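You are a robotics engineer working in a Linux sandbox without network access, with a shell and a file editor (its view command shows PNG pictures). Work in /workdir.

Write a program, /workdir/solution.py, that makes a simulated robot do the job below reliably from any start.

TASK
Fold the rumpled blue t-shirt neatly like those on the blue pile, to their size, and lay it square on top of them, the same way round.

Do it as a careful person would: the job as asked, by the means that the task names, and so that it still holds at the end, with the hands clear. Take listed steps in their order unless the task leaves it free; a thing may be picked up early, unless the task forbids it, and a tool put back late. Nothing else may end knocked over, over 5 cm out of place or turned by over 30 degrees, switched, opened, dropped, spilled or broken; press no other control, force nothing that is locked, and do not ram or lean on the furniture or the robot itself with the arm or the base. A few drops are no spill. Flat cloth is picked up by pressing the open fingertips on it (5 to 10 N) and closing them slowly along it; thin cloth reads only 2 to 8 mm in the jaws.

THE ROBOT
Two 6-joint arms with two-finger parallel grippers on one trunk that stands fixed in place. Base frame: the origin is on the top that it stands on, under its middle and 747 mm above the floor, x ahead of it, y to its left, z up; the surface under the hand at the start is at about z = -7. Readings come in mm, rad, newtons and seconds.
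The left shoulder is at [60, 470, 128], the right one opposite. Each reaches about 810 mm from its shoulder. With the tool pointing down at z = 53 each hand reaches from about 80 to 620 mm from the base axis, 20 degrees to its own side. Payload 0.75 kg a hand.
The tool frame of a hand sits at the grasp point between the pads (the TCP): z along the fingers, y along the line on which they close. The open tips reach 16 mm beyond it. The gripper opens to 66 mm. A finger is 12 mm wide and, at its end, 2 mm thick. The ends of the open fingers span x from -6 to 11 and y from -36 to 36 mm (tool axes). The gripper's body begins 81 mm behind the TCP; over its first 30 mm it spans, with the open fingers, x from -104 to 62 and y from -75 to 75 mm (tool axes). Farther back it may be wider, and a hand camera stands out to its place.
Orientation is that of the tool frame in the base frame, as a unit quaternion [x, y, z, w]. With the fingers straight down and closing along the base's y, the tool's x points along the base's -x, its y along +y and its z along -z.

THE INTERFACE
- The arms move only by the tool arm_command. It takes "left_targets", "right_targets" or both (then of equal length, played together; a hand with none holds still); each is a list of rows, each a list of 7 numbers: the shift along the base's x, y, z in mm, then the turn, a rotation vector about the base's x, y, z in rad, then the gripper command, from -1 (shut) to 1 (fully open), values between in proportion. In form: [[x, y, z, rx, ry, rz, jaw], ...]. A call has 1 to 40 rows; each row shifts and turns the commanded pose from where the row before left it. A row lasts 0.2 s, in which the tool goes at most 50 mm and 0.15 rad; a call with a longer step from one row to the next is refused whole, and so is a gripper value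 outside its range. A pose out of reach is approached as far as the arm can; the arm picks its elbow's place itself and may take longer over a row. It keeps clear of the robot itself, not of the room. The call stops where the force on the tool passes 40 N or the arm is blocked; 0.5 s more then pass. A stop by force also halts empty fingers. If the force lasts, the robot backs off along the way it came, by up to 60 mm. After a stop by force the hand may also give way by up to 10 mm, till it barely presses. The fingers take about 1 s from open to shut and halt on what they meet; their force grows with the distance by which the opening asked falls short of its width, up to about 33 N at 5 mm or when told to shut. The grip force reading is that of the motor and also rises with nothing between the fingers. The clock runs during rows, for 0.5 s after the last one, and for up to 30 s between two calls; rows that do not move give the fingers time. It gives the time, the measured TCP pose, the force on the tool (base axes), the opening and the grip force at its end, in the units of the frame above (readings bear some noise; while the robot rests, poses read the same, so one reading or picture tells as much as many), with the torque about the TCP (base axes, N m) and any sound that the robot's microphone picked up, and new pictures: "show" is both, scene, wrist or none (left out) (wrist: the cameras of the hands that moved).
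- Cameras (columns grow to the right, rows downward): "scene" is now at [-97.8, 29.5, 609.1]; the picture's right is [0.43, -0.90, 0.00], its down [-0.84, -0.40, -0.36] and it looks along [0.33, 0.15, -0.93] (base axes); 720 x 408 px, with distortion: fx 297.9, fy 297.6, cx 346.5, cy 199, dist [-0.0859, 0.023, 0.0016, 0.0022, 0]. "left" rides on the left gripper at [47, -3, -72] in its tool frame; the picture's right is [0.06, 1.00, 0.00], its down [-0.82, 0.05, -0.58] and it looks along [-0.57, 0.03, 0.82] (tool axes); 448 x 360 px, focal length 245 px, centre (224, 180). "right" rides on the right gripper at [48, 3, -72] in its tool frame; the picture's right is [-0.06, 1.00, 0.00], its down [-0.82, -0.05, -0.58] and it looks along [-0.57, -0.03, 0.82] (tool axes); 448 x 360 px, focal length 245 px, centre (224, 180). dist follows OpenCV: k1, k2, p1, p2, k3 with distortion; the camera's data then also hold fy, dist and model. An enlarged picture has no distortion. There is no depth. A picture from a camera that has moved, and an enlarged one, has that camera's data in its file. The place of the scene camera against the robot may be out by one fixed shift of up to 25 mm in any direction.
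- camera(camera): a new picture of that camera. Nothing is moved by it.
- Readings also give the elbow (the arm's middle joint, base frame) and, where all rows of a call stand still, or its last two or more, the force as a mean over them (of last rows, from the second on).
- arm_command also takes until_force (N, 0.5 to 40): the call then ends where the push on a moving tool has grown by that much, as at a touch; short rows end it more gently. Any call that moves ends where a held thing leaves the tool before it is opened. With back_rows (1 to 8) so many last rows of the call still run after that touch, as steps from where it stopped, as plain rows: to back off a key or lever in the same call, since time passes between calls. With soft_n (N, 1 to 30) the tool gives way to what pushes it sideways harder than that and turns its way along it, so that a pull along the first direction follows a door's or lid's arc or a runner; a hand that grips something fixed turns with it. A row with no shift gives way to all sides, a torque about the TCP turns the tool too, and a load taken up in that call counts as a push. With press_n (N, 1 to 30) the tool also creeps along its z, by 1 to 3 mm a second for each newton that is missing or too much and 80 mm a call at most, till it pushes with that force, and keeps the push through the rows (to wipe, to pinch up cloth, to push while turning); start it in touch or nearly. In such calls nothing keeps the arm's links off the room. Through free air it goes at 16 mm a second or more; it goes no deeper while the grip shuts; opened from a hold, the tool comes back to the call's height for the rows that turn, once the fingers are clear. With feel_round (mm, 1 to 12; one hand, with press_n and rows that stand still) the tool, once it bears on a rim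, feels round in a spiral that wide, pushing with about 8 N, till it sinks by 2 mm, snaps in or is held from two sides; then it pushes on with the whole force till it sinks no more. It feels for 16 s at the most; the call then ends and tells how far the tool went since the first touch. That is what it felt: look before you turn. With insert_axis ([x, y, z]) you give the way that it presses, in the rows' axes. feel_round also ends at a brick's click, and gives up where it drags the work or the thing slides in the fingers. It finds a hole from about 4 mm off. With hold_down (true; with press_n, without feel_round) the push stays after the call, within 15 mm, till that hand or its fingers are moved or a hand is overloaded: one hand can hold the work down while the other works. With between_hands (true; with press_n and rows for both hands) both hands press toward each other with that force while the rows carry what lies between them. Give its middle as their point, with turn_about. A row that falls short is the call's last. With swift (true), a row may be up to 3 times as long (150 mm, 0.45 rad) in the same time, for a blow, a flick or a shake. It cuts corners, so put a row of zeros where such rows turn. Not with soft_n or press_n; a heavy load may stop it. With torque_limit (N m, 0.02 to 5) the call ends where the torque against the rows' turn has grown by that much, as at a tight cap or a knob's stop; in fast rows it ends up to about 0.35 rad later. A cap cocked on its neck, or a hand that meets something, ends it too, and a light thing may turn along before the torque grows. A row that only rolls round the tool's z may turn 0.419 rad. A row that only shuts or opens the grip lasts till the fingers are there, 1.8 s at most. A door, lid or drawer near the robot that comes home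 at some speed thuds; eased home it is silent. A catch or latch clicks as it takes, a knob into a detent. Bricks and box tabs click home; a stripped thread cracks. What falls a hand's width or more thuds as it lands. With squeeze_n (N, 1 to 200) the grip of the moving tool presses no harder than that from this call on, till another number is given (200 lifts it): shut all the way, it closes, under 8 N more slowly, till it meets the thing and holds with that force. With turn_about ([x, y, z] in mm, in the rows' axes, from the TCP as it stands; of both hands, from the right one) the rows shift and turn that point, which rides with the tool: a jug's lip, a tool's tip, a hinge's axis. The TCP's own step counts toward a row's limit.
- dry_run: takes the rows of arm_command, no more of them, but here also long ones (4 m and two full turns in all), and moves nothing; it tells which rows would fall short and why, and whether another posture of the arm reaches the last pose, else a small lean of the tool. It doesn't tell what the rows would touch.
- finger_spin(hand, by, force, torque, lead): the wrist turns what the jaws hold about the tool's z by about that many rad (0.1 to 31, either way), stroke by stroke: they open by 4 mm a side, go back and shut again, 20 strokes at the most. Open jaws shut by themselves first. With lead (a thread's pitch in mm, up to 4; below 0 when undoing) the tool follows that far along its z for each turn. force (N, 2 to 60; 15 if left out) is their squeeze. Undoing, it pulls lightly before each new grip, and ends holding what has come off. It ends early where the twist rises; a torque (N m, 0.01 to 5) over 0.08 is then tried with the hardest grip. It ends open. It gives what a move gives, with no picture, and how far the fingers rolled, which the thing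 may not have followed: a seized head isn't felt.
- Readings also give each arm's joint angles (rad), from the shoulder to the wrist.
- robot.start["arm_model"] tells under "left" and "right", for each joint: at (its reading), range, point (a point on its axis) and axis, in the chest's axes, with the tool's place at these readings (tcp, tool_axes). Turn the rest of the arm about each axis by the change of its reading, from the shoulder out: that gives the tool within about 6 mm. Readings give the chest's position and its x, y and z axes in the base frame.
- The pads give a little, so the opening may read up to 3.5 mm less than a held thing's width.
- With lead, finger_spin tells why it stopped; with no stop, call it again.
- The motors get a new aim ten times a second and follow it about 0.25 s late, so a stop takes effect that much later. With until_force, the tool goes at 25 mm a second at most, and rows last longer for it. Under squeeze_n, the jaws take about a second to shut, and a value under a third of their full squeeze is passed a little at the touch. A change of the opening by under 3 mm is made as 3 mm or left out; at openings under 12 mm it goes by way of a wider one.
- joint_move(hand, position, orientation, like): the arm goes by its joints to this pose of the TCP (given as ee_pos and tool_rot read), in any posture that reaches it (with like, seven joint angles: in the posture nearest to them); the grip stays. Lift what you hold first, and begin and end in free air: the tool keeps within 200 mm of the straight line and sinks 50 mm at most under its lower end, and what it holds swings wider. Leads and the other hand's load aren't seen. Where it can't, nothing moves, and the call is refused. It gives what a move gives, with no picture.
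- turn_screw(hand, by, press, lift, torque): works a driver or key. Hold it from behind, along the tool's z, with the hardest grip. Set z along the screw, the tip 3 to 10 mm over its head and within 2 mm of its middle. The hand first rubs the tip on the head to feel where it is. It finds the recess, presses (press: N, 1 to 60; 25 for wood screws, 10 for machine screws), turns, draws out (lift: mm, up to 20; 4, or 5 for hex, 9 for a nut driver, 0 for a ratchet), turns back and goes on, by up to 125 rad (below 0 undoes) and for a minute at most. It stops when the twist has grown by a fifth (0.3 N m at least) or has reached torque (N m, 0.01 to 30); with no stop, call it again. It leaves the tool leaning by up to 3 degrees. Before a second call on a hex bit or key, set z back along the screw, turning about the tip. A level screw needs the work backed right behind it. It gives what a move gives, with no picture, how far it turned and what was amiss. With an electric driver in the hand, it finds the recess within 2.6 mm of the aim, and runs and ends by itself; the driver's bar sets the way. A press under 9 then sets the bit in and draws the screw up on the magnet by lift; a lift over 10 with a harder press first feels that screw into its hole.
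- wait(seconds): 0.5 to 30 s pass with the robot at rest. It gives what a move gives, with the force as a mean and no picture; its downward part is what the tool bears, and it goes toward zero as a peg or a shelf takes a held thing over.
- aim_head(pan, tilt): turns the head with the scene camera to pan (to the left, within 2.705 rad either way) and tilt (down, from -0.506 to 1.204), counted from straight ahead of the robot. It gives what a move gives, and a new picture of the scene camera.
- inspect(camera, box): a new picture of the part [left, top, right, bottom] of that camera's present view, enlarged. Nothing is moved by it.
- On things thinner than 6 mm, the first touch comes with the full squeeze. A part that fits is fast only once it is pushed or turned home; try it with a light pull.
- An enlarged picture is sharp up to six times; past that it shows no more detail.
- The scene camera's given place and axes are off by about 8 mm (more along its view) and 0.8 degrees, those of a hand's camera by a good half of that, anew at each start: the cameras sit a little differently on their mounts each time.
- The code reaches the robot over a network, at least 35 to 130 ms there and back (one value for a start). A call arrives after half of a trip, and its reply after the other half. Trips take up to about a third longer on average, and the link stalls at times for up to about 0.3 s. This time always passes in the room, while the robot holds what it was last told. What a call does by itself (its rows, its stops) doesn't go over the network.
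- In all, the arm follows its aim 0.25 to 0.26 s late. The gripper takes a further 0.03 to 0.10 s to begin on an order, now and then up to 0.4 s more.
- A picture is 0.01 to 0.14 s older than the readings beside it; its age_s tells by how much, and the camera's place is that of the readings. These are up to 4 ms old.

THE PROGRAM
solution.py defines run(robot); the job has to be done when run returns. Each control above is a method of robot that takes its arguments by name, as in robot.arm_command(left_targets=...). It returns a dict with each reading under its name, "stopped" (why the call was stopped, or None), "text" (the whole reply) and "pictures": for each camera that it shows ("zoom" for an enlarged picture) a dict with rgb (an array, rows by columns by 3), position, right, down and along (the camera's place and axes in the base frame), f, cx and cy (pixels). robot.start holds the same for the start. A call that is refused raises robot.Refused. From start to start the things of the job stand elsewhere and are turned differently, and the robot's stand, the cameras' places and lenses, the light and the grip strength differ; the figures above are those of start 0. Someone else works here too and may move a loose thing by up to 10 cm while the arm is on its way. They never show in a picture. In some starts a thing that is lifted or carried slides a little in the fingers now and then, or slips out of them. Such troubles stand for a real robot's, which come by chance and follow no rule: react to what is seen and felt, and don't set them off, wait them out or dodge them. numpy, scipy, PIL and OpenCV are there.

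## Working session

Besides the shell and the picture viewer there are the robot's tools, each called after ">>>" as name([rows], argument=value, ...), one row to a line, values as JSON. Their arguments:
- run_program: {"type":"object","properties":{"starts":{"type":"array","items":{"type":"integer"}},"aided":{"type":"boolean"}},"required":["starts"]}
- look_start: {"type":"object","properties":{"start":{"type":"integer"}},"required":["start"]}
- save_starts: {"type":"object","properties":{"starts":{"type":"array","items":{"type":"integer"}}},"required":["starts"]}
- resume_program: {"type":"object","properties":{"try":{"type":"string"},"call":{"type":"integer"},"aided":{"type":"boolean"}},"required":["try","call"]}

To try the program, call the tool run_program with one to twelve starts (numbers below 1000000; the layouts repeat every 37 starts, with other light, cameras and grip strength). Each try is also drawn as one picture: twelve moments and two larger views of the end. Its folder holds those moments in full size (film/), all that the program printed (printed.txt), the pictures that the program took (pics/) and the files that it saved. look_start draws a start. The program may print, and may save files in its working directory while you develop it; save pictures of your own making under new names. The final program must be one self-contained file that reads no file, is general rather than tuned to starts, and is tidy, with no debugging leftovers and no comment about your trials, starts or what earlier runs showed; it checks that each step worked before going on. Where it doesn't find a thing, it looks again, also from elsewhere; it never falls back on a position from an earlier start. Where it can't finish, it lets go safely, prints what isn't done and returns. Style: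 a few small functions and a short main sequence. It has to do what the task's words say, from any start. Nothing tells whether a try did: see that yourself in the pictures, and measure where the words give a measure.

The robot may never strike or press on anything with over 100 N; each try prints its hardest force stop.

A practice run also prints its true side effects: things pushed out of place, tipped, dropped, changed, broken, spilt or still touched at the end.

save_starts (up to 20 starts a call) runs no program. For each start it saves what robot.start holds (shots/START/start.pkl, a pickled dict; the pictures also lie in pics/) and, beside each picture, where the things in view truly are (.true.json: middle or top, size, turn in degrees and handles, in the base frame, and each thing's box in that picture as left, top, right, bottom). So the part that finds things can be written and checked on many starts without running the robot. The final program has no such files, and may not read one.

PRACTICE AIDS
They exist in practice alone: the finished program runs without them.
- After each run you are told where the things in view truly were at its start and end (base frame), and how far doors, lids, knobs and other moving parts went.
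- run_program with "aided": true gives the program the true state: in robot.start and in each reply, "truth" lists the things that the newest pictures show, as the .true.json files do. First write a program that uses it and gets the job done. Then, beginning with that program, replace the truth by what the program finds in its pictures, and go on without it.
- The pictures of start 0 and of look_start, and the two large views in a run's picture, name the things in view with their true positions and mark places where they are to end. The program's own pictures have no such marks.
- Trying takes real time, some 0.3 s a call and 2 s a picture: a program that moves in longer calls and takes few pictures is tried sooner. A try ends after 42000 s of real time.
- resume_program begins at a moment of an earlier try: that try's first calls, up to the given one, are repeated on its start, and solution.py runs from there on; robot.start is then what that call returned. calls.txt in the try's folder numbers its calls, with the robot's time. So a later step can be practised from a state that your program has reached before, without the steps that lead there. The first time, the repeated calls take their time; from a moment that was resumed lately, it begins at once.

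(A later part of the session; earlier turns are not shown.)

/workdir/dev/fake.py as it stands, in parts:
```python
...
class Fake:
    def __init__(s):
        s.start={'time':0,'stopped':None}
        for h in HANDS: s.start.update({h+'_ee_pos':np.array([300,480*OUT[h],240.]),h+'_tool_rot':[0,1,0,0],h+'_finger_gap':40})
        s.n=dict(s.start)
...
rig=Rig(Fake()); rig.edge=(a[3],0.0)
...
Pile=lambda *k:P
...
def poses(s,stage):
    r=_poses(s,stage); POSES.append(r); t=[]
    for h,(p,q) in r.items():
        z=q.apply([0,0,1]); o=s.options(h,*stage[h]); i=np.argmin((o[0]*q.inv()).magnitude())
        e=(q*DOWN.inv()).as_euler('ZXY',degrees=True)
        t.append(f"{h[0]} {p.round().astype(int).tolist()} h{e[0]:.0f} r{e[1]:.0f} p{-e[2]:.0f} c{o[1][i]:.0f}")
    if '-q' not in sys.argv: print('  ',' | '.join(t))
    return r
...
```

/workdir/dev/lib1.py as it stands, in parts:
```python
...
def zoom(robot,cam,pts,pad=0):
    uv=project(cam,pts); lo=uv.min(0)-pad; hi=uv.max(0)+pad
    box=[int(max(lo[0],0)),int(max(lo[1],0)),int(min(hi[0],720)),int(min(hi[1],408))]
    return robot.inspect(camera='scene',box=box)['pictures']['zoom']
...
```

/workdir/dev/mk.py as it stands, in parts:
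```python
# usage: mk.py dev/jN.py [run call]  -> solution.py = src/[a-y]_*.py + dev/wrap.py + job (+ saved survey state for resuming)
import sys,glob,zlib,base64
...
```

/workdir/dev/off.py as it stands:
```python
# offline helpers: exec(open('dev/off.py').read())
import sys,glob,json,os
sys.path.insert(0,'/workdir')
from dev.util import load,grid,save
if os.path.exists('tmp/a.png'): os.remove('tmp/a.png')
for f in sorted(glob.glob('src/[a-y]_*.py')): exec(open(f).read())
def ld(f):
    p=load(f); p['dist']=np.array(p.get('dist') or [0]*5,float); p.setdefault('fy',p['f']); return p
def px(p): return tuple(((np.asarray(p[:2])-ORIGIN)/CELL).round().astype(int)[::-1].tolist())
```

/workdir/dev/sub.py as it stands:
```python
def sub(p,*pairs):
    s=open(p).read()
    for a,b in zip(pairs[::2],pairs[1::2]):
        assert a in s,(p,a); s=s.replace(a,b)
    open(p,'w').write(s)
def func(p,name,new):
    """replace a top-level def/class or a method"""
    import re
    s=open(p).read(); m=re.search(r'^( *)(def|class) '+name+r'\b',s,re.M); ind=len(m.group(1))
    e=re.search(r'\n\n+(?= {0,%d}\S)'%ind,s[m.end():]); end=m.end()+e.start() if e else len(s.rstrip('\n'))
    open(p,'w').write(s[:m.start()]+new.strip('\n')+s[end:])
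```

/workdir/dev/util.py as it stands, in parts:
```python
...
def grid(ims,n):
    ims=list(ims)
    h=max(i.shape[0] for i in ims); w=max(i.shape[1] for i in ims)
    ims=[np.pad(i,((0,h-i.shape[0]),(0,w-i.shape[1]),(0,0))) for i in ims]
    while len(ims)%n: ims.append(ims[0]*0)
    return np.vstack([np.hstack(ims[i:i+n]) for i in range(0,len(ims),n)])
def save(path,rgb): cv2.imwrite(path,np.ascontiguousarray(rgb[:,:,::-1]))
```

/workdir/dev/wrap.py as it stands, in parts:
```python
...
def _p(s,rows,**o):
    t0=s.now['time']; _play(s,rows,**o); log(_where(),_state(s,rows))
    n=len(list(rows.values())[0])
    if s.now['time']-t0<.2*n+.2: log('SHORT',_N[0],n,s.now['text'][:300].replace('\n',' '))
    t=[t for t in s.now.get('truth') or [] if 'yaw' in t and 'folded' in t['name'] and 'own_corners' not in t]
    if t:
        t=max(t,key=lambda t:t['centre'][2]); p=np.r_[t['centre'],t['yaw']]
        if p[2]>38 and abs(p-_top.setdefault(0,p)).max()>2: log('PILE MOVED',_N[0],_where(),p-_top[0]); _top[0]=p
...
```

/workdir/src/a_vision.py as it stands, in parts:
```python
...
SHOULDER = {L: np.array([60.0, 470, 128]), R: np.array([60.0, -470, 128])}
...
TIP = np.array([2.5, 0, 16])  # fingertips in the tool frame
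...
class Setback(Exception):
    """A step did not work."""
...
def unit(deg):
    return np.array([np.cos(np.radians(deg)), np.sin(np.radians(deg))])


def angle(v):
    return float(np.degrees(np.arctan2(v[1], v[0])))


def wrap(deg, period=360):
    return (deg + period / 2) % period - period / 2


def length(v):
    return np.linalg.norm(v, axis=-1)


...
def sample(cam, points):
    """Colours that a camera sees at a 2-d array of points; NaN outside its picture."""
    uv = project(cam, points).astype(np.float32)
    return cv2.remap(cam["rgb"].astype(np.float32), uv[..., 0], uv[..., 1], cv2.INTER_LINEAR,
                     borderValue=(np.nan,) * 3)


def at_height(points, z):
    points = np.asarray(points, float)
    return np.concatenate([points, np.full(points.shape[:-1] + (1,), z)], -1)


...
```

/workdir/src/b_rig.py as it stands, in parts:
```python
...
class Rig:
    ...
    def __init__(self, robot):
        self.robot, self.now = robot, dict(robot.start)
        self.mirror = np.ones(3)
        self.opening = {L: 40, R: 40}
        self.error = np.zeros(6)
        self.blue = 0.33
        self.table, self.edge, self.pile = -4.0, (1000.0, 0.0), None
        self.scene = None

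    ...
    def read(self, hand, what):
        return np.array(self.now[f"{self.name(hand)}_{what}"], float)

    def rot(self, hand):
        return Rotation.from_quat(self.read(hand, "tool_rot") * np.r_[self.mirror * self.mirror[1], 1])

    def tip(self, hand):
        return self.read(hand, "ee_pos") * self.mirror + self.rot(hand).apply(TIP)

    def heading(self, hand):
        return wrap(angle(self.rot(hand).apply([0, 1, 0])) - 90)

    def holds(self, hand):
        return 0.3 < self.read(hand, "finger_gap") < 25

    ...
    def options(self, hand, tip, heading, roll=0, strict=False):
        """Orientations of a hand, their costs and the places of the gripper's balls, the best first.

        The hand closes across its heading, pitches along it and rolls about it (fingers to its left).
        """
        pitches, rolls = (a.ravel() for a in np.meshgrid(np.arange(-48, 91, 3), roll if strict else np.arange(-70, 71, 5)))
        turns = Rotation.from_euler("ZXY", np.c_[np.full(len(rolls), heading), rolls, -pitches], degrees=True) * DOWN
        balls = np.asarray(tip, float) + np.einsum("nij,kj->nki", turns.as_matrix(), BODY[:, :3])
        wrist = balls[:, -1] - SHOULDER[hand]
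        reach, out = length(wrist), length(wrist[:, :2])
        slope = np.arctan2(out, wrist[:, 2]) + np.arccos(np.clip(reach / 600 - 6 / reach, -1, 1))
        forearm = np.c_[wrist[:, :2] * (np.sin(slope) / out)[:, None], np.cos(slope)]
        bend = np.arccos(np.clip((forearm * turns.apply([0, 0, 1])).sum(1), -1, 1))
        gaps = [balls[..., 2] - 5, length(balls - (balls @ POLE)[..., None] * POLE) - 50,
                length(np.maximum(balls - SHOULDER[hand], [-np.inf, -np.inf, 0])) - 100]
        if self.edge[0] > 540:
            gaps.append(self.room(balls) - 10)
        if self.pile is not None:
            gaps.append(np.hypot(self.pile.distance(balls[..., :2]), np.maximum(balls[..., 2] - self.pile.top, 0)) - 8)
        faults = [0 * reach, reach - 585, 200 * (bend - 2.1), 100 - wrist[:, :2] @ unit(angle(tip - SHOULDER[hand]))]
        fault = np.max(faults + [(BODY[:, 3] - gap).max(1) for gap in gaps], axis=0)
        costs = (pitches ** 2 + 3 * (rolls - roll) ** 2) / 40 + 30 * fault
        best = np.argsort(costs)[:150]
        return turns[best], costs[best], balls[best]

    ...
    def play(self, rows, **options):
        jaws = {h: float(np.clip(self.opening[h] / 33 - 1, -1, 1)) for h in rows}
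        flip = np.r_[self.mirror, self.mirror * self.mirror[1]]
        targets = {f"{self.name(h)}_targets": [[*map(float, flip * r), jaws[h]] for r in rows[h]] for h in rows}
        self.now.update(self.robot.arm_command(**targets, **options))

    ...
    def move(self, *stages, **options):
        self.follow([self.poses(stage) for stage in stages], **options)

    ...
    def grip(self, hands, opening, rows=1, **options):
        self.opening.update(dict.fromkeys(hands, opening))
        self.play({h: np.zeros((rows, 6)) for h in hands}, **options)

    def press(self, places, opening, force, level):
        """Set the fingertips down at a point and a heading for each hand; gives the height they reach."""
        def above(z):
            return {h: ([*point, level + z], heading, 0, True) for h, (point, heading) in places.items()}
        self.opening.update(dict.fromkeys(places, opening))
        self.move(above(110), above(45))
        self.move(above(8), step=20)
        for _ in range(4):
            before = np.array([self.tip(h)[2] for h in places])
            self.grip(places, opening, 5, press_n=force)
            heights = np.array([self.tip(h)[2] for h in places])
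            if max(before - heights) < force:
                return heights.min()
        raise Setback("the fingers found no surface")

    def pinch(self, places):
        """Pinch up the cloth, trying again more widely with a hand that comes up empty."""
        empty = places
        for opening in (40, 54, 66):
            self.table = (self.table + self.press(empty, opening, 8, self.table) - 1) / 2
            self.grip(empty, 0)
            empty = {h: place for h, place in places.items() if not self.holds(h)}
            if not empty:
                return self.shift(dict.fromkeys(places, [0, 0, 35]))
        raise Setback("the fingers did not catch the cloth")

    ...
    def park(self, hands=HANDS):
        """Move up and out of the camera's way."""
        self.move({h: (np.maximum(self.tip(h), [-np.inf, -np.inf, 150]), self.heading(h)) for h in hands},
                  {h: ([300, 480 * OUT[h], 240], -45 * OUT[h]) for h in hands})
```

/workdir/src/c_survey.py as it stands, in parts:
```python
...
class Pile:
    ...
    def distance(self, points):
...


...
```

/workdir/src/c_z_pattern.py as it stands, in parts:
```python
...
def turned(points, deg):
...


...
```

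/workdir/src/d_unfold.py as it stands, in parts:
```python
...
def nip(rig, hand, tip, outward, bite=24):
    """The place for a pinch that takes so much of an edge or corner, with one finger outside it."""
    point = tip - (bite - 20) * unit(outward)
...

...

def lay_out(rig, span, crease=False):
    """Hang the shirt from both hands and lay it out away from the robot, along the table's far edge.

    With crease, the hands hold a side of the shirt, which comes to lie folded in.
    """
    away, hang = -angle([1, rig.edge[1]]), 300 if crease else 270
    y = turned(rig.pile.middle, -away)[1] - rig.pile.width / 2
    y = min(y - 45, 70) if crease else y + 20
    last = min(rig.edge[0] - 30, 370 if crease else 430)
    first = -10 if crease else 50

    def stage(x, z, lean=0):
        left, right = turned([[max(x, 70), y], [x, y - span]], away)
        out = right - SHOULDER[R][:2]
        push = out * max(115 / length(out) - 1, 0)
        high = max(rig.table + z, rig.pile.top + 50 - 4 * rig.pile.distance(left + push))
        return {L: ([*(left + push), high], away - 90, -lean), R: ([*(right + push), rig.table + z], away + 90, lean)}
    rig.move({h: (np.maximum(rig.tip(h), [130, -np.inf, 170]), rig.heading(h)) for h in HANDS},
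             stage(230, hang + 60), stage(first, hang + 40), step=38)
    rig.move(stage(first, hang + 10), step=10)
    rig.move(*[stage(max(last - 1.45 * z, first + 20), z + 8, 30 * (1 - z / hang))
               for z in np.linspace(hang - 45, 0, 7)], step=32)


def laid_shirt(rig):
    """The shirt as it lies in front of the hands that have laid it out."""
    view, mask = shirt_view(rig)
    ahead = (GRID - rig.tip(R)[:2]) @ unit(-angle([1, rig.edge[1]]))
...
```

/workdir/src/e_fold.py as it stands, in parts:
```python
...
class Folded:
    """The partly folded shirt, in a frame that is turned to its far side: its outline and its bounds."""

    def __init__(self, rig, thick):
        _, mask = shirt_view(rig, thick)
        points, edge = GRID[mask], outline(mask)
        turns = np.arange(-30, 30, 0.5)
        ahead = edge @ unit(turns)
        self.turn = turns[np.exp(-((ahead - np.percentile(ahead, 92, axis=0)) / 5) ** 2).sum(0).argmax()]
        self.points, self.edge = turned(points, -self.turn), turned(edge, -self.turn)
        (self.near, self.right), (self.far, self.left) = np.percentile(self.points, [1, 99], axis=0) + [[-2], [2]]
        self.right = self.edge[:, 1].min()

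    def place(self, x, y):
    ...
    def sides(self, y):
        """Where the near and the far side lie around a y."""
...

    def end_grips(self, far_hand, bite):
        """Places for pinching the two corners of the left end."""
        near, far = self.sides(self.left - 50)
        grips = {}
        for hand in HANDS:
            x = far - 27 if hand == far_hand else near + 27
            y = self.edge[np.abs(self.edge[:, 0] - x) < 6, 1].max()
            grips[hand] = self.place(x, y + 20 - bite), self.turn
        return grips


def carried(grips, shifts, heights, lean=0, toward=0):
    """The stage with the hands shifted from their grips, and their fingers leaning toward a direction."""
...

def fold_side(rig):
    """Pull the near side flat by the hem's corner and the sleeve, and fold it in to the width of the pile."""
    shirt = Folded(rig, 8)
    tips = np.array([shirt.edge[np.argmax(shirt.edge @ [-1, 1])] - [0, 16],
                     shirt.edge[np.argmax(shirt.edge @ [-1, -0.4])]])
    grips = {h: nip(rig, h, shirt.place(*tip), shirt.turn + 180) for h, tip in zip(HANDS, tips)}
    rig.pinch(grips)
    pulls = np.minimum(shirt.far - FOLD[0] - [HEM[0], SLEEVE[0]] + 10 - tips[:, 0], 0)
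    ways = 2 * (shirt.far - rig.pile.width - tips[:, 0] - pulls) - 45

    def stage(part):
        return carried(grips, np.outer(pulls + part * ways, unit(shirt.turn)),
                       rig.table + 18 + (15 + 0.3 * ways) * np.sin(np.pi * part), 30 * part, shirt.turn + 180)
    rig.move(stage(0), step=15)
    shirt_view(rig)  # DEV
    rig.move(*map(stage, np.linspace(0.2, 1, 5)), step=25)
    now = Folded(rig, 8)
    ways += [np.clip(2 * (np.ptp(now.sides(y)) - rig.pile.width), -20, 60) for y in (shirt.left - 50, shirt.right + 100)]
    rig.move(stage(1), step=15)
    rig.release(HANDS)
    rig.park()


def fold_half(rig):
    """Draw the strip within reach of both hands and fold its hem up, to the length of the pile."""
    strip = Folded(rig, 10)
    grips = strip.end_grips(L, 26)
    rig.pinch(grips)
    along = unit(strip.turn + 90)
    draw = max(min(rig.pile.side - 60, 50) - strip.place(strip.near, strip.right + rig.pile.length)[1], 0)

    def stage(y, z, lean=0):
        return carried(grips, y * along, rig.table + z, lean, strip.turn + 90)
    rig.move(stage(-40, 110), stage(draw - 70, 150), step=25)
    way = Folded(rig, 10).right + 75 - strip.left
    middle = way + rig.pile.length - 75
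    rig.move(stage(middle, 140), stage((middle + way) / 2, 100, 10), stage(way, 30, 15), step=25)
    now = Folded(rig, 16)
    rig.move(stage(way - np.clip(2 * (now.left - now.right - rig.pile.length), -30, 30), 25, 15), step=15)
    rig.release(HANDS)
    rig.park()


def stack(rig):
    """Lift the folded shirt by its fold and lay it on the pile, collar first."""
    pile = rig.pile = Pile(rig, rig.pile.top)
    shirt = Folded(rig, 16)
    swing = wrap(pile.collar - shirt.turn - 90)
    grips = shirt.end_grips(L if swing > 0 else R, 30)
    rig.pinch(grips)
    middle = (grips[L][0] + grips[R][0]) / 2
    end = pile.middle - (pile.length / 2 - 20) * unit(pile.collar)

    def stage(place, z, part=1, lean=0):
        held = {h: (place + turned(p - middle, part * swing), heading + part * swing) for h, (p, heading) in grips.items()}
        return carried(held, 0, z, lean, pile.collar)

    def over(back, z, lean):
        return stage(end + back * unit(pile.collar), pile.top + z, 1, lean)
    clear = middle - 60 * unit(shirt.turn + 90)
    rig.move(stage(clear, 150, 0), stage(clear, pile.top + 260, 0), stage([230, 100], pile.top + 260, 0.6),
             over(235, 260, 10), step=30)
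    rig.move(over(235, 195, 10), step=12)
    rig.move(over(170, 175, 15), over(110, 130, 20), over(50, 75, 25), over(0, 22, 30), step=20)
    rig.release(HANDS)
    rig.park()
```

View /workdir/tmp/a.png

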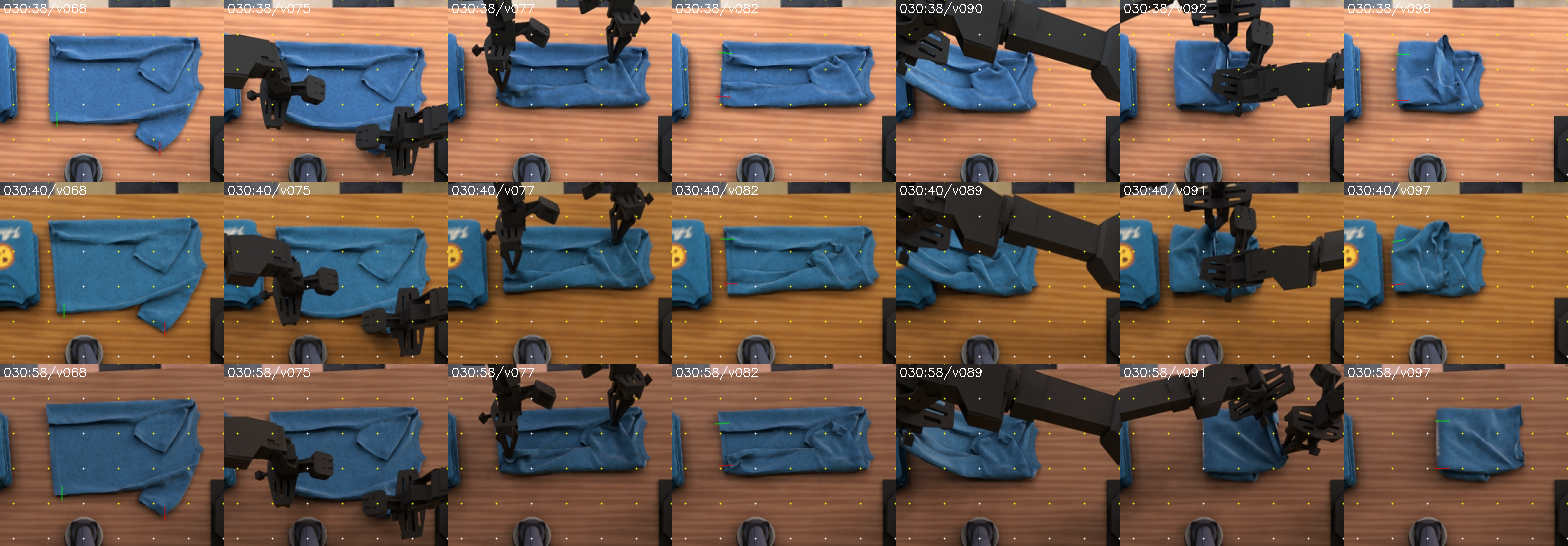

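View /workdir/runs/030_start38/film.png

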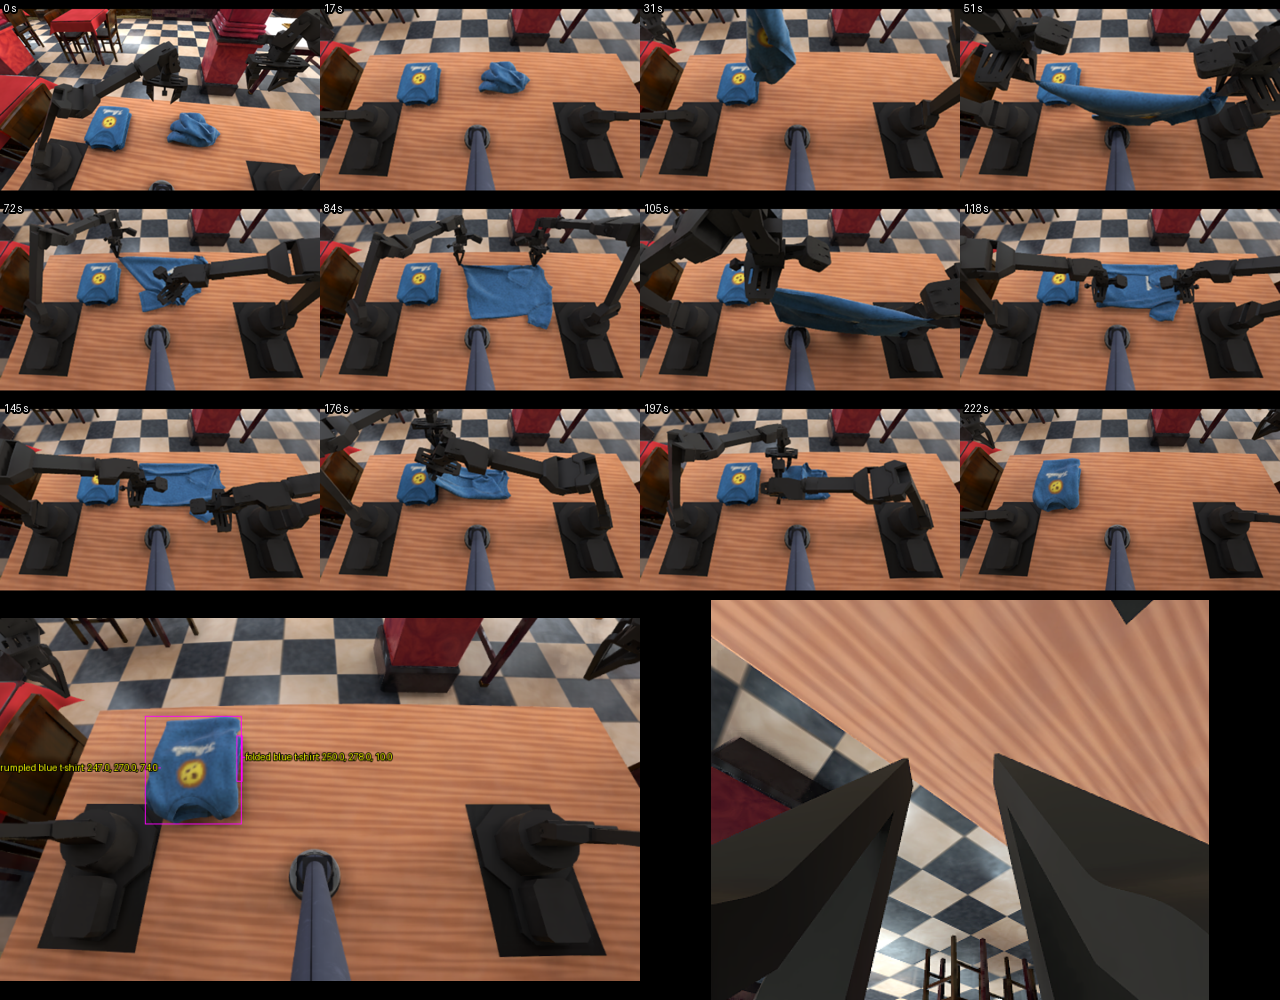

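```bash
cd /workdir && sed -n '/== fold_side/,$p' runs/030_start38/log.txt | grep -v press.move | cut -c1-215 | sed 's/ r[0-9]* / /; s/^[a-z_]*\.//; s/ F\[[^]]*\]//g'; grep -A1 SHORT runs/030_start45/log.txt | head -1 | cut -c1-100; grep '#30' runs/030_start45/log.txt; cat > dev/zoom.py <<'EOF'
# usage: zoom.py ncols size spec...  spec = run:index:x,y,z,half  (index into that run's zoom pictures) -> rectified crop at 1 px/mm-ish
exec(open('dev/off.py').read())
ims=[]; n=int(sys.argv[2])
for a in sys.argv[3:]:
    r,i,c=a.split(':'); x,y,z,h=map(float,c.split(','))
    f=sorted(glob.glob(f'runs/{r}/pics/*_zoom.png'))[int(i)]; cam=ld(f[:-4]) if 0 else ld(f)
    t=np.linspace(h,-h,n); g=np.stack(np.meshgrid(x+t,y+t,indexing='ij'),-1)
    im=np.nan_to_num(sample(cam,at_height(g,z))); im=np.ascontiguousarray((255*(im/255)**.8).astype(np.uint8))
    cv2.putText(im,r+':'+i,(3,12),0,0.4,(255,255,255),1); ims.append(im)
save('tmp/a.png',grid(ims,int(sys.argv[1])))
EOF
cat dev/util.py | head -12; python3 dev/zoom.py 3 380 030_start38:-2:280,-30,10,170 030_start40:-2:280,-30,10,170 030_start58:-2:280,-150,10,170 030_start38:-1:250,275,70,170 030_start40:-1:240,217,70,170 030_start58:-1:240,298,70,170
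```

```text
== fold_side
FOLDED turn -0.5 near,far,right,left [  96.  390. -334.   96.] size 294 430
press.grip #71 t147.7  |l [157,74,3] h-90 t1 g40.2 |r [74,-217,2] h90 t0 g39.8  T[[166,86,4],[327,83,19],[238,-247,10],[66,-229,1],[290,-325,1]]
pinch.grip #72 t149.8  |l [160,74,3] h-90 t1 g3.4 |r [77,-214,2] h90 t1 g2.9  T[[169,88,9],[314,81,19],[227,-243,10],[79,-228,1],[277,-322,1]]
pinch.shift #73 t150.6  |l [157,85,14] h-90 t3 g3.4 |r [74,-226,24] h90 t2 g2.7  T[[165,98,19],[313,83,19],[225,-243,11],[76,-239,23],[277,-322,1]]
move #74 t151.6  |l [157,77,19] h-91 t1 g3.4 |r [55,-215,25] h89 t1 g2.7  T[[166,90,24],[311,81,19],[211,-243,10],[57,-229,24],[261,-323,1]]
move #76 t155.7  |l [214,70,34] h-90 t29 g3.4 |r [308,-218,18] h90 t30 g2.5  T[[222,81,40],[311,81,19],[212,-244,6],[308,-232,18],[261,-324,1]]
FOLDED turn -2.5 near,far,right,left [ 197.  373. -324.   84.] size 176 408
move #78 t156.8  |l [204,72,24] h-91 t30 g3.4 |r [295,-221,11] h89 t31 g2.5  T[[212,83,31],[311,81,19],[211,-244,7],[295,-235,11],[260,-324,1]]
release.grip #79 t158.0  |l [204,72,23] h-91 t30 g26.3 |r [294,-221,12] h89 t31 g26.0  T[[221,86,28],[311,81,19],[216,-245,6],[289,-226,25],[264,-324,1]]
release.move #80 t159.6  |l [225,75,94] h-91 t3 g26.3 |r [321,-218,100] h89 t0 g26.5  T[[234,90,10],[311,81,19],[216,-245,6],[311,-225,23],[265,-324,1]]
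park.move #81 t162.8  |l [299,476,253] h-45 t2 g26.3 |r [299,-478,242] h45 t0 g26.5  T[[234,90,10],[311,81,19],[216,-245,6],[311,-225,23],[265,-324,1]]
== fold_half
FOLDED turn -1.5 near,far,right,left [ 197.  371. -328.  100.] size 174 428
press.grip #85 t169.8  |l [349,83,4] h-1 t12 g39.5 |r [225,93,5] h-1 t21 g41.0  T[[236,90,7],[313,81,19],[216,-245,6],[311,-225,23],[265,-324,1]]
press.grip #86 t171.4  |l [349,84,4] h-1 t12 g40.0 |r [225,93,5] h-1 t21 g40.9  T[[236,90,7],[313,81,19],[216,-245,6],[311,-225,23],[265,-324,1]]
pinch.grip #87 t172.7  |l [347,83,4] h-1 t12 g2.7 |r [228,92,6] h-2 t22 g3.4  T[[244,90,7],[312,92,20],[214,-228,7],[310,-209,23],[262,-309,1]]
pinch.shift #88 t173.5  |l [343,89,15] h-1 t14 g2.7 |r [226,87,20] h-2 t21 g3.2  T[[243,87,21],[306,89,27],[214,-228,6],[310,-209,23],[263,-309,1]]
move #89 t176.4  |l [353,169,160] h-2 t9 g2.7 |r [226,184,160] h-2 t37 g3.2  T[[242,184,158],[316,166,162],[199,-68,7],[296,-50,23],[248,-150,1]]
FOLDED turn -5.5 near,far,right,left [ 186.  352. -138.  209.] size 166 348
move #91 t180.0  |l [342,-72,44] h-2 t13 g2.4 |r [219,-69,31] h-2 t28 g3.2  T[[236,-70,34],[325,-76,18],[200,-66,6],[298,-51,22],[245,-148,1]]
FOLDED turn -1.5 near,far,right,left [ 183.  370. -121.   87.] size 187 209
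move #93 t181.1  |l [341,-51,24] h-1 t6 g2.4 |r [221,-47,36] h-2 t29 g3.2  T[[238,-48,39],[323,-68,23],[200,-66,7],[299,-48,23],[247,-147,1]]
release.grip #94 t187.1  |l [341,-51,24] h-1 t6 g26.5 |r [221,-47,35] h-2 t29 g26.2  T[[244,-66,36],[325,-68,22],[200,-66,7],[299,-49,23],[247,-147,1]]
release.move #95 t188.5  |l [339,-46,91] h-1 t9 g26.5 |r [203,-57,111] h-1 t22 g26.2  T[[238,-82,27],[323,-74,16],[200,-66,6],[298,-50,22],[247,-148,1]]
park.move #96 t192.2  |l [303,476,265] h-45 t5 g26.5 |r [298,-475,256] h44 t3 g26.2  T[[238,-82,27],[323,-74,17],[200,-66,6],[298,-50,22],[247,-148,1]]
== stack
FOLDED turn 0.0 near,far,right,left [ 184.  370. -156.   84.] size 186 240
press.grip #101 t198.7  |l [342,67,8] h-0 t9 g39.9 |r [214,74,10] h0 t22 g40.5  T[[230,-85,23],[322,-74,16],[200,-66,6],[297,-50,22],[246,-147,1]]
pinch.grip #102 t199.9  |l [341,64,7] h-0 t9 g7.0 |r [217,75,10] h0 t22 g6.2  T[[220,-72,20],[320,-71,15],[198,-59,7],[296,-45,22],[242,-143,1]]
pinch.shift #103 t200.7  |l [335,74,14] h-0 t11 g6.6 |r [215,68,18] h0 t21 g5.9  T[[225,-73,20],[325,-65,15],[202,-61,6],[300,-41,22],[251,-141,1]]
move #104 t207.3  |l [120,335,341] h89 t9 g5.6 |r [112,220,328] h91 t60 g5.2  T[[137,255,178],[139,357,185],[110,293,137],[146,291,174],[102,280,93]]
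move #105 t209.5  |l [110,344,256] h90 t10 g5.6 |r [109,218,234] h90 t51 g5.0  T[[135,247,81],[133,361,99],[107,295,53],[136,282,71],[100,295,3]]
move #106 t213.7  |l [340,343,80] h90 t30 g5.5 |r [337,208,104] h91 t70 g5.0  T[[232,221,66],[214,365,71],[148,270,63],[195,270,68],[121,254,34]]
release.grip #107 t215.4  |l [342,346,79] h90 t30 g26.5 |r [337,208,104] h91 t70 g26.0  T[[232,221,66],[212,365,70],[147,270,63],[195,270,67],[123,253,31]]
release.move #108 t217.3  |l [370,346,160] h90 t1 g26.5 |r [352,165,138] h91 t44 g26.0  T[[232,220,65],[212,365,70],[147,270,63],[194,270,67],[123,253,31]]
park.move #109 t221.5  |l [299,479,241] h-44 t4 g26.5 |r [301,-477,274] h46 t2 g26.0  T[[232,220,65],[212,365,70],[147,270,63],[194,270,67],[123,253,31]]
SHORT 30 20 time: 52.3 left_ee_pos: [226.8, 69.9, 336.8] left_tool_rot: [0.651, 0.759, -0.011, -0.01
open_out.lay_out.move #30 t52.3 r235  |l [226,72,321] h-81 t2 F[3,-9,2] g2.4 |r [264,-333,319] h96 t1 F[-6,-4,-9] g3.2  T[[295,-121,120],[229,72,320],[247,-38,15],[260,-326,317],[254,-284,101]]
import pickle, json, numpy as np, cv2
def project(p, P):
    P=np.asarray(P,float); d=P-np.asarray(p['position'])
    z=d@np.asarray(p['along']); z=np.maximum(z,1e-3)
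    x=d@np.asarray(p['right'])/z; y=d@np.asarray(p['down'])/z
    if p.get('dist') is not None:
        k1,k2,p1,p2,k3=p['dist']; r2=np.minimum(x*x+y*y,4)
        k=1+k1*r2+k2*r2**2+k3*r2**3
        x,y=x*k+2*p1*x*y+p2*(r2+2*x*x), y*k+p1*(r2+2*y*y)+2*p2*x*y
    return np.stack([p['cx']+p['f']*x, p['cy']+p.get('fy',p['f'])*y],-1)
def top(p,z=0,x0=-300,x1=700,y0=-900,y1=900,res=3):
    xs=np.arange(x1,x0,-res); ys=np.arange(y1,y0,-res)
```

View /workdir/tmp/a.png

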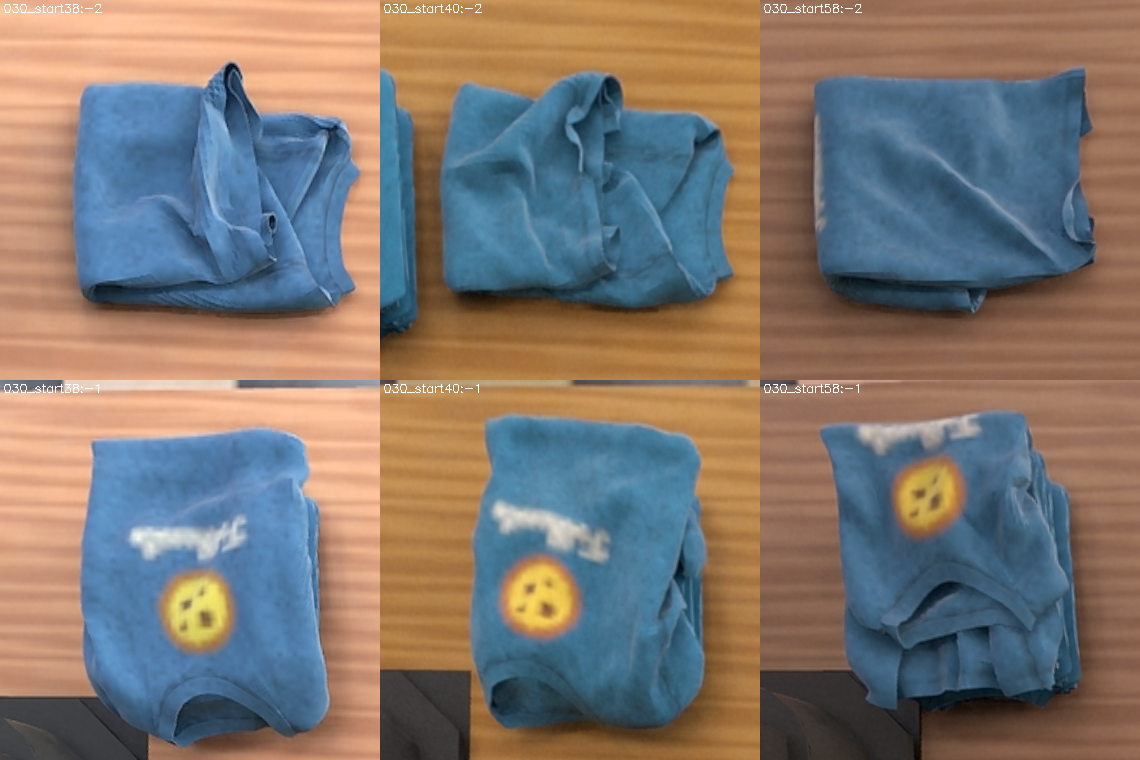

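```bash
cd /workdir && for s in 40 58; do echo $s; sed -n '/== fold_side/,$p' runs/030_start$s/log.txt | grep -E 'press.grip|pinch.grip|^[a-z_]*\.move' | cut -c1-235 | sed 's/ r[0-9]* / /; s/^[a-z_]*\.//; s/ F\[[^]]*\]//g; s/ t[0-9]*\.[0-9] //'; done; grep -B1 -A1 "PILE MOVED" runs/030_start40/log.txt | cut -c1-150
```

```text
40
press.grip #71 |l [127,53,1] h-89 t1 g40.0 |r [79,-230,-1] h91 t1 g39.8  T[[144,73,0],[337,96,6],[241,-234,10],[75,-236,0],[295,-334,0]]
pinch.grip #72 |l [129,52,1] h-89 t1 g2.0 |r [83,-230,0] h91 t1 g2.9  T[[131,72,0],[324,96,6],[236,-232,10],[88,-233,2],[289,-330,0]]
move #74 |l [129,55,20] h-89 t0 g2.0 |r [54,-231,21] h91 t0 g2.7  T[[128,76,7],[320,88,6],[213,-234,10],[60,-234,23],[262,-334,0]]
move #76 |l [221,55,28] h-88 t30 g2.0 |r [306,-226,19] h91 t30 g2.5  T[[211,77,21],[320,88,6],[222,-232,10],[308,-234,19],[263,-336,0]]
move #78 |l [206,55,21] h-89 t30 g2.0 |r [291,-229,9] h91 t31 g2.5  T[[201,77,19],[320,88,6],[218,-233,10],[293,-238,9],[262,-336,0]]
press.grip #85 |l [338,79,1] h-0 t6 g39.4 |r [209,74,0] h1 t22 g39.8  T[[212,82,9],[322,84,12],[221,-234,11],[288,-231,19],[269,-336,0]]
pinch.grip #86 |l [337,74,2] h-0 t6 g3.8 |r [212,74,0] h0 t22 g2.9  T[[215,77,19],[328,74,19],[216,-221,11],[283,-214,18],[263,-324,0]]
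move #88 |l [343,173,159] h-0 t3 g3.4 |r [209,178,163] h-0 t34 g2.7  T[[212,172,176],[333,172,176],[204,-49,11],[271,-45,18],[244,-155,0]]
move #90 |l [335,-26,37] h0 t4 g3.4 |r [205,-41,27] h-0 t25 g2.7  T[[207,-40,43],[323,-27,53],[203,-51,9],[272,-47,19],[244,-154,0]]
move #92 |l [335,-8,25] h-0 t4 g3.2 |r [206,-17,33] h-0 t27 g2.7  T[[207,-18,48],[324,-11,41],[204,-51,10],[273,-44,19],[245,-154,0]]
press.grip #100 |l [330,80,5] h8 t9 g40.0 |r [207,88,5] h8 t21 g40.0  T[[198,-52,20],[328,-54,26],[203,-51,9],[273,-46,19],[245,-154,0]]
pinch.grip #101 |l [331,77,4] h8 t9 g6.1 |r [211,88,5] h8 t22 g5.9  T[[193,-39,22],[331,-46,27],[202,-45,9],[272,-41,19],[241,-148,0]]
move #103 |l [115,265,339] h90 t8 g5.8 |r [91,158,331] h91 t46 g5.0  T[[124,143,194],[136,264,205],[60,226,160],[97,221,154],[60,260,82]]
move #104 |l [104,278,253] h91 t10 g5.8 |r [88,154,236] h91 t36 g5.0  T[[126,131,101],[121,273,119],[72,202,76],[111,192,51],[57,265,0]]
move #105 |l [334,280,81] h91 t31 g5.8 |r [318,151,106] h92 t56 g5.0  T[[242,124,50],[236,272,77],[167,197,67],[147,183,62],[109,258,19]]
58
press.grip #71 |l [131,60,-1] h-88 t1 g40.3 |r [71,-230,-2] h92 t0 g39.6  T[[137,78,-3],[327,102,5],[246,-231,8],[72,-230,-2],[295,-322,-2]]
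pinch.grip #72 |l [134,61,-1] h-88 t1 g2.2 |r [74,-229,-2] h92 t1 g2.5  T[[130,78,-3],[313,103,5],[237,-228,9],[75,-230,-2],[285,-319,-2]]
move #74 |l [131,64,16] h-88 t0 g2.2 |r [57,-229,21] h92 t0 g2.5  T[[125,77,14],[307,103,5],[225,-225,9],[59,-230,20],[273,-317,-2]]
move #76 |l [215,58,29] h-87 t30 g2.2 |r [309,-223,16] h92 t30 g2.5  T[[209,71,30],[306,103,5],[224,-228,5],[309,-224,15],[274,-318,-2]]
move #78 |l [202,60,20] h-89 t30 g2.2 |r [296,-225,7] h91 t31 g2.5  T[[195,72,22],[307,103,5],[220,-227,5],[295,-226,6],[271,-319,-2]]
press.grip #85 |l [327,95,1] h3 t9 g40.0 |r [212,88,2] h3 t24 g40.7  T[[202,74,6],[307,102,5],[224,-228,4],[299,-222,21],[275,-317,-2]]
pinch.grip #86 |l [326,93,0] h3 t9 g2.9 |r [216,87,3] h3 t25 g4.0  T[[204,85,10],[316,95,16],[219,-214,5],[294,-211,21],[268,-306,-2]]
move #88 |l [330,173,158] h2 t6 g2.9 |r [210,169,159] h2 t34 g4.0  T[[199,164,165],[319,175,173],[202,-66,4],[277,-62,21],[251,-158,-2]]
move #90 |l [340,-191,30] h2 t42 g2.9 |r [222,-206,41] h3 t22 g3.6  T[[212,-214,49],[325,-183,36],[203,-64,4],[291,-87,18],[246,-158,-2]]
move #92 |l [343,-230,20] h2 t52 g2.9 |r [224,-239,22] h2 t16 g4.0  T[[215,-245,32],[329,-221,24],[205,-86,4],[293,-112,15],[246,-181,-2]]
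press.grip #100 |l [337,-46,4] h-0 t4 g39.6 |r [201,-41,6] h-0 t24 g40.0  T[[208,-270,2],[333,-268,3],[206,-86,1],[293,-112,16],[246,-180,-2]]
pinch.grip #101 |l [338,-49,4] h-1 t4 g6.5 |r [207,-41,6] h0 t24 g6.1  T[[198,-257,-1],[330,-261,2],[208,-79,1],[294,-105,19],[244,-175,-2]]
move #103 |l [99,348,337] h94 t9 g5.8 |r [105,225,322] h95 t62 g5.8  T[[100,260,106],[102,360,115],[106,255,256],[88,323,247],[64,289,173]]
move #104 |l [87,357,252] h94 t10 g5.8 |r [100,224,247] h95 t55 g5.8  T[[116,239,34],[110,368,74],[102,246,178],[88,316,161],[72,276,89]]
move #105 |l [318,372,77] h95 t31 g5.8 |r [325,237,87] h94 t82 g5.8  T[[125,215,65],[111,357,58],[263,252,72],[241,318,64],[171,275,77]]
pinch.press.move #99 t201.8 r1100  |l [329,82,7] h8 t9 F[1,-2,4] g40.3 |r [206,87,8] h8 t21 F[0,5,6] g39.6  T[[199,-53,21],[329,-53,26],[203,-51,9],[2
PILE MOVED 99 pinch.press.move [ 3.  3.  0. -3.]
pinch.press.grip #100 t203.4 r1118  |l [330,80,5] h8 t9 F[2,-3,12] g40.0 |r [207,88,5] h8 t21 F[-1,0,8] g40.0  T[[198,-52,20],[328,-54,26],[203,-51,9]
```

```bash
cd /workdir && python3 - <<'EOF'
exec(open('dev/sub.py').read())
sub('src/b_rig.py',
"        self.opening = {L: 40, R: 40}\n","        self.opening, self.pitch = {L: 40, R: 40}, {L: 0, R: 0}\n",
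"reach - 585,","reach - (585 if strict else 577),",
"(pitches ** 2 + 3","((pitches - self.pitch[hand]) ** 2 + 3",
"def press(self, places, opening, force, level):","def press(self, places, opening, force, level, lean=0, toward=0):",
"            return {h: ([*point, level + z], heading, 0, True) for h, (point, heading) in places.items()}",
"            return {h: ([*point, level + z], heading, lean * unit(toward - heading)[1], True)\n                    for h, (point, heading) in places.items()}",
"def pinch(self, places):","def pinch(self, places, **leaning):",
"self.press(empty, opening, 8, self.table)","self.press(empty, opening, 8, self.table, **leaning)")
func('src/b_rig.py','follow','''
    def follow(self, poses, step=45):
        """Take the fingertips along straight lines through the poses, leaving out one that is beyond reach."""
        state = {h: (self.tip(h), self.rot(h)) for h in poses[0]}
        held = [h for h in state if self.opening[h] == 0 and self.holds(h)]
        rows = {h: [] for h in state}
        for pose in poses:
            legs = {h: (p - state[h][0], (r * state[h][1].inv()).as_rotvec()) for h, (p, r) in pose.items()}
            count = int(max(max(length(v) / step, length(w) / 0.14) for v, w in legs.values())) + 1
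            for h, (shift, turn) in legs.items():
                for _ in range(count):
                    p, r = state[h]
                    state[h] = p + shift / count, Rotation.from_rotvec(turn / count) * r
                    rows[h].append([*(shift / count + r.apply(TIP) - state[h][1].apply(TIP)), *(turn / count)])
        for i in range(0, len(rows[h]), 40):
            self.play({h: r[i:i + 40] for h, r in rows.items()})
            if not all(self.holds(h) for h in held):
                raise Setback("the shirt slipped out of the fingers")
            if self.now["stopped"]:
                break
        off = [max(length(self.tip(h) - pose[h][0]) for h in pose) for pose in poses]
        if off[-1] > 50:
            if self.now["stopped"] or len(poses) == 1:
                raise Setback("an arm did not get to its place")
            self.follow(poses[min(np.argmin(off) + 1, len(poses) - 1):], step)
''')
func('src/b_rig.py','release','''
    def release(self, hands, brush=None):
        """Let go and back off along the fingers, after brushing the pinched cloth over in a direction."""
        self.grip(hands, 26)
        if brush is not None:
            self.move({h: (self.tip(h) + [*(25 * unit(brush)), 5], self.heading(h)) for h in hands}, step=15)
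        self.move({h: (self.tip(h) + [0, 0, 50] - self.rot(h).apply([0, 0, 45]), self.heading(h)) for h in hands}, step=30)
        self.pitch = {L: 0, R: 0}
''')
func('src/d_unfold.py','lay_out','''
def lay_out(rig, span, crease=False):
    """Hang the shirt from both hands and lay it out away from the robot, along the table's far edge.

    With crease, the hands hold a side of the shirt, which comes to lie folded in.
    """
    away = -angle([1, rig.edge[1]])
    y = turned(rig.pile.middle, -away)[1] - rig.pile.width / 2
    y = min(y - 45, 70) if crease else y + 20
    last = min(rig.edge[0] - 25, 380 if crease else 430)
    firsts, depths = ([70, -40], [235, 305]) if crease else ([70, 50], [255, 255])

    def stage(xs, z, lean=0):
        left, right = turned(np.c_[xs, [y, y - span]], away)
        out = right - SHOULDER[R][:2]
        push = out * max(115 / length(out) - 1, 0)
        high = max(rig.table + z, rig.pile.top + 50 - 4 * rig.pile.distance(left + push))
        return {L: ([*(left + push), high], away - 90, -lean), R: ([*(right + push), rig.table + z], away + 90, lean)}

    def laying(z):
        xs = [np.interp(z, [8, depth - 15, depth + 15], [last, first + 75, first]) for first, depth in zip(firsts, depths)]
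        return stage(xs, z, 30 * max(1 - z / depths[1], 0))
    rig.move({h: (np.maximum(rig.tip(h), [130, -np.inf, 170]), rig.heading(h)) for h in HANDS},
             stage([210, 210], depths[1] + 60), laying(depths[1] + 50), step=38)
    rig.move(laying(depths[1] + 20), step=8)
    rig.move(*map(laying, np.linspace(depths[1] - 15, 8, 8)), step=32)
''')
sub('src/e_fold.py',"    def __init__(self, rig, thick):","    def __init__(self, rig, thick, turns=np.arange(-30, 30, 0.5)):","        turns = np.arange(-30, 30, 0.5)\n        ahead","        ahead",
"def end_grips(self, far_hand, bite):","def end_grips(self, far_hand, bite, inset):","far - 27 if hand == far_hand else near + 27","far - inset if hand == far_hand else near + inset")
func('src/e_fold.py','fold_side','''
def fold_side(rig):
    """Pull the near side flat by the hem's corner and the sleeve, and fold it in to the width of the pile."""
    shirt = Folded(rig, 8)
    tips = np.array([shirt.edge[np.argmax(shirt.edge @ [-1, 1])] - [0, 16],
                     shirt.edge[np.argmax(shirt.edge @ [-1, -0.4])]])
    grips = {h: nip(rig, h, shirt.place(*tip), shirt.turn + 180) for h, tip in zip(HANDS, tips)}
    rig.pinch(grips)
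    pulls, ways = np.array([0, -15]), np.zeros(2)

    def stage(part):
        return carried(grips, np.outer(pulls + part * ways, unit(shirt.turn)),
                       rig.table + 14 + (15 + 0.3 * ways) * np.sin(np.pi * part), 30 * part, shirt.turn + 180)
    rig.move(stage(0), step=15)
    ways += 2 * (Folded(rig, 8, [shirt.turn]).far - rig.pile.width - tips[:, 0] - pulls) - 25
    ways[0] = max(ways[0], 40)
    rig.move(*map(stage, np.linspace(0.2, 1, 5)), step=25)
    now = Folded(rig, 8)
    ways += [np.clip(2 * (np.ptp(now.sides(y)) - rig.pile.width), 0, 60) for y in (now.left - 50, now.right + 100)]
    rig.move(stage(1), step=15)
    rig.release(HANDS)
    rig.park()
''')
func('src/e_fold.py','fold_half','''
def fold_half(rig):
    """Draw the strip within reach of both hands and fold its hem up, to the length of the pile."""
    strip = Folded(rig, 10)
    grips = strip.end_grips(L, 26, 16)
    rig.pinch(grips)
    draw = max(min(rig.pile.side - 60, 50) - strip.place(strip.near, strip.right + rig.pile.length)[1], 0)

    def stage(x, y, z):
        return carried(grips, strip.place(x, y), rig.table + z)
    rig.move(stage(0, -40, 110), stage(0, draw - 85, 150), step=25)
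    now = Folded(rig, 10, [strip.turn])
    drift = np.clip(now.sides(now.right + 60)[0] - strip.sides(strip.right + 60)[0], -25, 25)
    draw += np.clip(now.right - strip.right - draw, -25, 25)
    upper = strip.left - strip.right - rig.pile.length - 12
    rig.move(stage(drift / 2, draw - upper, 150), stage(drift, draw - 1.6 * upper, 100),
             stage(drift, draw - 2 * upper + 15, 40), step=25)
    rig.move(stage(drift, draw - 2 * upper, 24), step=10)
    rig.release(HANDS, strip.turn - 90)
    rig.park()
''')
func('src/e_fold.py','stack','''
def stack(rig):
    """Lift the folded shirt by its fold and lay it on the pile, collar first."""
    pile = rig.pile = Pile(rig, rig.pile.top)
    shirt = Folded(rig, 16)
    swing = wrap(pile.collar - shirt.turn - 90)
    grips = shirt.end_grips(L if swing > 0 else R, 26, 24)
    rig.pitch[R] = 40 * np.sign(swing)
    rig.pinch(grips, lean=10, toward=shirt.turn - 90)
    middle = (grips[L][0] + grips[R][0]) / 2
    end = pile.middle - (pile.length / 2 - 10) * unit(pile.collar)

    def stage(place, z, part=1):
        held = {h: (place + turned(p - middle, part * swing), heading + part * swing) for h, (p, heading) in grips.items()}
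        return carried(held, 0, pile.top + z)

    def over(back, z):
        return stage(end + back * unit(pile.collar), z)
    clear = middle - 60 * unit(shirt.turn + 90)
    rig.move(stage(clear, 90, 0), stage(clear, 250, 0), stage([230, 100], 255, 0.6), over(235, 255), step=30)
    rig.move(over(235, 240), step=5)
    rig.move(over(235, 195), step=12)
    rig.move(over(170, 175), over(110, 130), over(50, 75), step=20)
    rig.move(over(10, 30), step=15)
    rig.move(over(0, 16), step=8)
    rig.release(HANDS)
    rig.park()
''')
sub('dev/wrap.py',"s.now['text'][:300]","s.now['text'][-300:]")
EOF
python3 dev/fake.py 237 298 183 480 | tail -16; python3 dev/fake.py 130 231 3 636 | tail -16
```

```text
   l [362, 44, 48] h-0 r-10 p-0 c0 | r [218, 44, 48] h-0 r-10 p39 c0
   l [362, 44, 11] h-0 r-10 p-0 c0 | r [218, 44, 11] h-0 r-10 p39 c0
   l [362, -16, 148] h-0 r-5 p15 c8 | r [218, -16, 148] h-0 r0 p39 c0
   l [362, -16, 308] h-0 r-25 p27 c65 | r [218, -16, 308] h-0 r0 p39 c0
   l [270, 160, 313] h56 r0 p-0 c0 | r [190, 40, 313] h56 r0 p39 c0
   l [103, 363, 313] h93 r0 p-0 c0 | r [110, 219, 313] h93 r0 p63 c13
   l [103, 363, 298] h93 r0 p-0 c0 | r [110, 219, 298] h93 r-5 p60 c12
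   l [103, 363, 253] h93 r0 p-0 c0 | r [110, 219, 253] h93 r0 p54 c5
   l [168, 366, 233] h93 r0 p-0 c0 | r [175, 223, 233] h93 r0 p57 c7
   l [228, 370, 188] h93 r0 p-0 c0 | r [235, 226, 188] h93 r0 p57 c7
   l [288, 373, 133] h93 r0 p-0 c0 | r [295, 229, 133] h93 r-5 p60 c12
   l [328, 375, 88] h93 r0 p-0 c0 | r [335, 231, 88] h93 r0 p69 c21
   l [338, 375, 74] h93 r0 p-0 c0 | r [345, 232, 74] h93 r-5 p72 c27
   l [338, 375, 169] h93 r0 p-0 c0 | r [346, 189, 138] h93 r0 p57 c7
   l [338, 375, 169] h93 r0 p-0 c0 | r [346, 189, 150] h93 r-10 p54 c80
   l [300, 480, 240] h-45 r0 p-0 c0 | r [300, -480, 240] h45 r0 p-0 c0
   l [218, 44, 48] h-0 r-10 p60 c90 | r [362, 44, 48] h-0 r-10 p33 c133
   l [218, 44, 11] h0 r-10 p54 c135 | r [362, 44, 11] h-0 r-10 p30 c122
   l [218, -16, 148] h-0 r0 p12 c4 | r [362, -16, 148] h-0 r15 p-12 c36
   l [218, -16, 308] h-0 r-15 p24 c31 | r [362, -16, 308] h0 r30 p6 c120
   l [186, 157, 313] h-52 r0 p-0 c0 | r [274, 43, 313] h-52 r10 p-48 c9
   l [257, 310, 313] h-87 r0 p-0 c0 | r [264, 166, 313] h-87 r35 p-48 c93
   l [257, 310, 298] h-87 r0 p-0 c0 | r [264, 166, 298] h-87 r30 p-48 c69
   l [257, 310, 253] h-87 r0 p-0 c0 | r [264, 166, 253] h-87 r10 p-48 c9
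   l [192, 306, 233] h-87 r0 p-0 c0 | r [199, 163, 233] h-87 r0 p-42 c0
   l [132, 303, 188] h-87 r0 p-0 c0 | r [139, 159, 188] h-87 r-0 p-39 c0
   l [72, 300, 133] h-87 r0 p-0 c0 | r [79, 156, 133] h-87 r-0 p-39 c0
   l [32, 298, 88] h-87 r0 p3 c0 | r [39, 154, 88] h-87 r0 p-33 c1
   l [22, 297, 74] h-87 r0 p3 c0 | r [29, 154, 74] h-87 r-10 p-30 c10
   l [22, 300, 169] h-87 r0 p-0 c0 | r [37, 132, 162] h-87 r0 p-39 c0
   l [22, 300, 169] h-87 r0 p-0 c0 | r [37, 132, 162] h-87 r0 p-21 c11
   l [300, 480, 240] h-45 r0 p-0 c0 | r [300, -480, 240] h45 r0 p-0 c0
```

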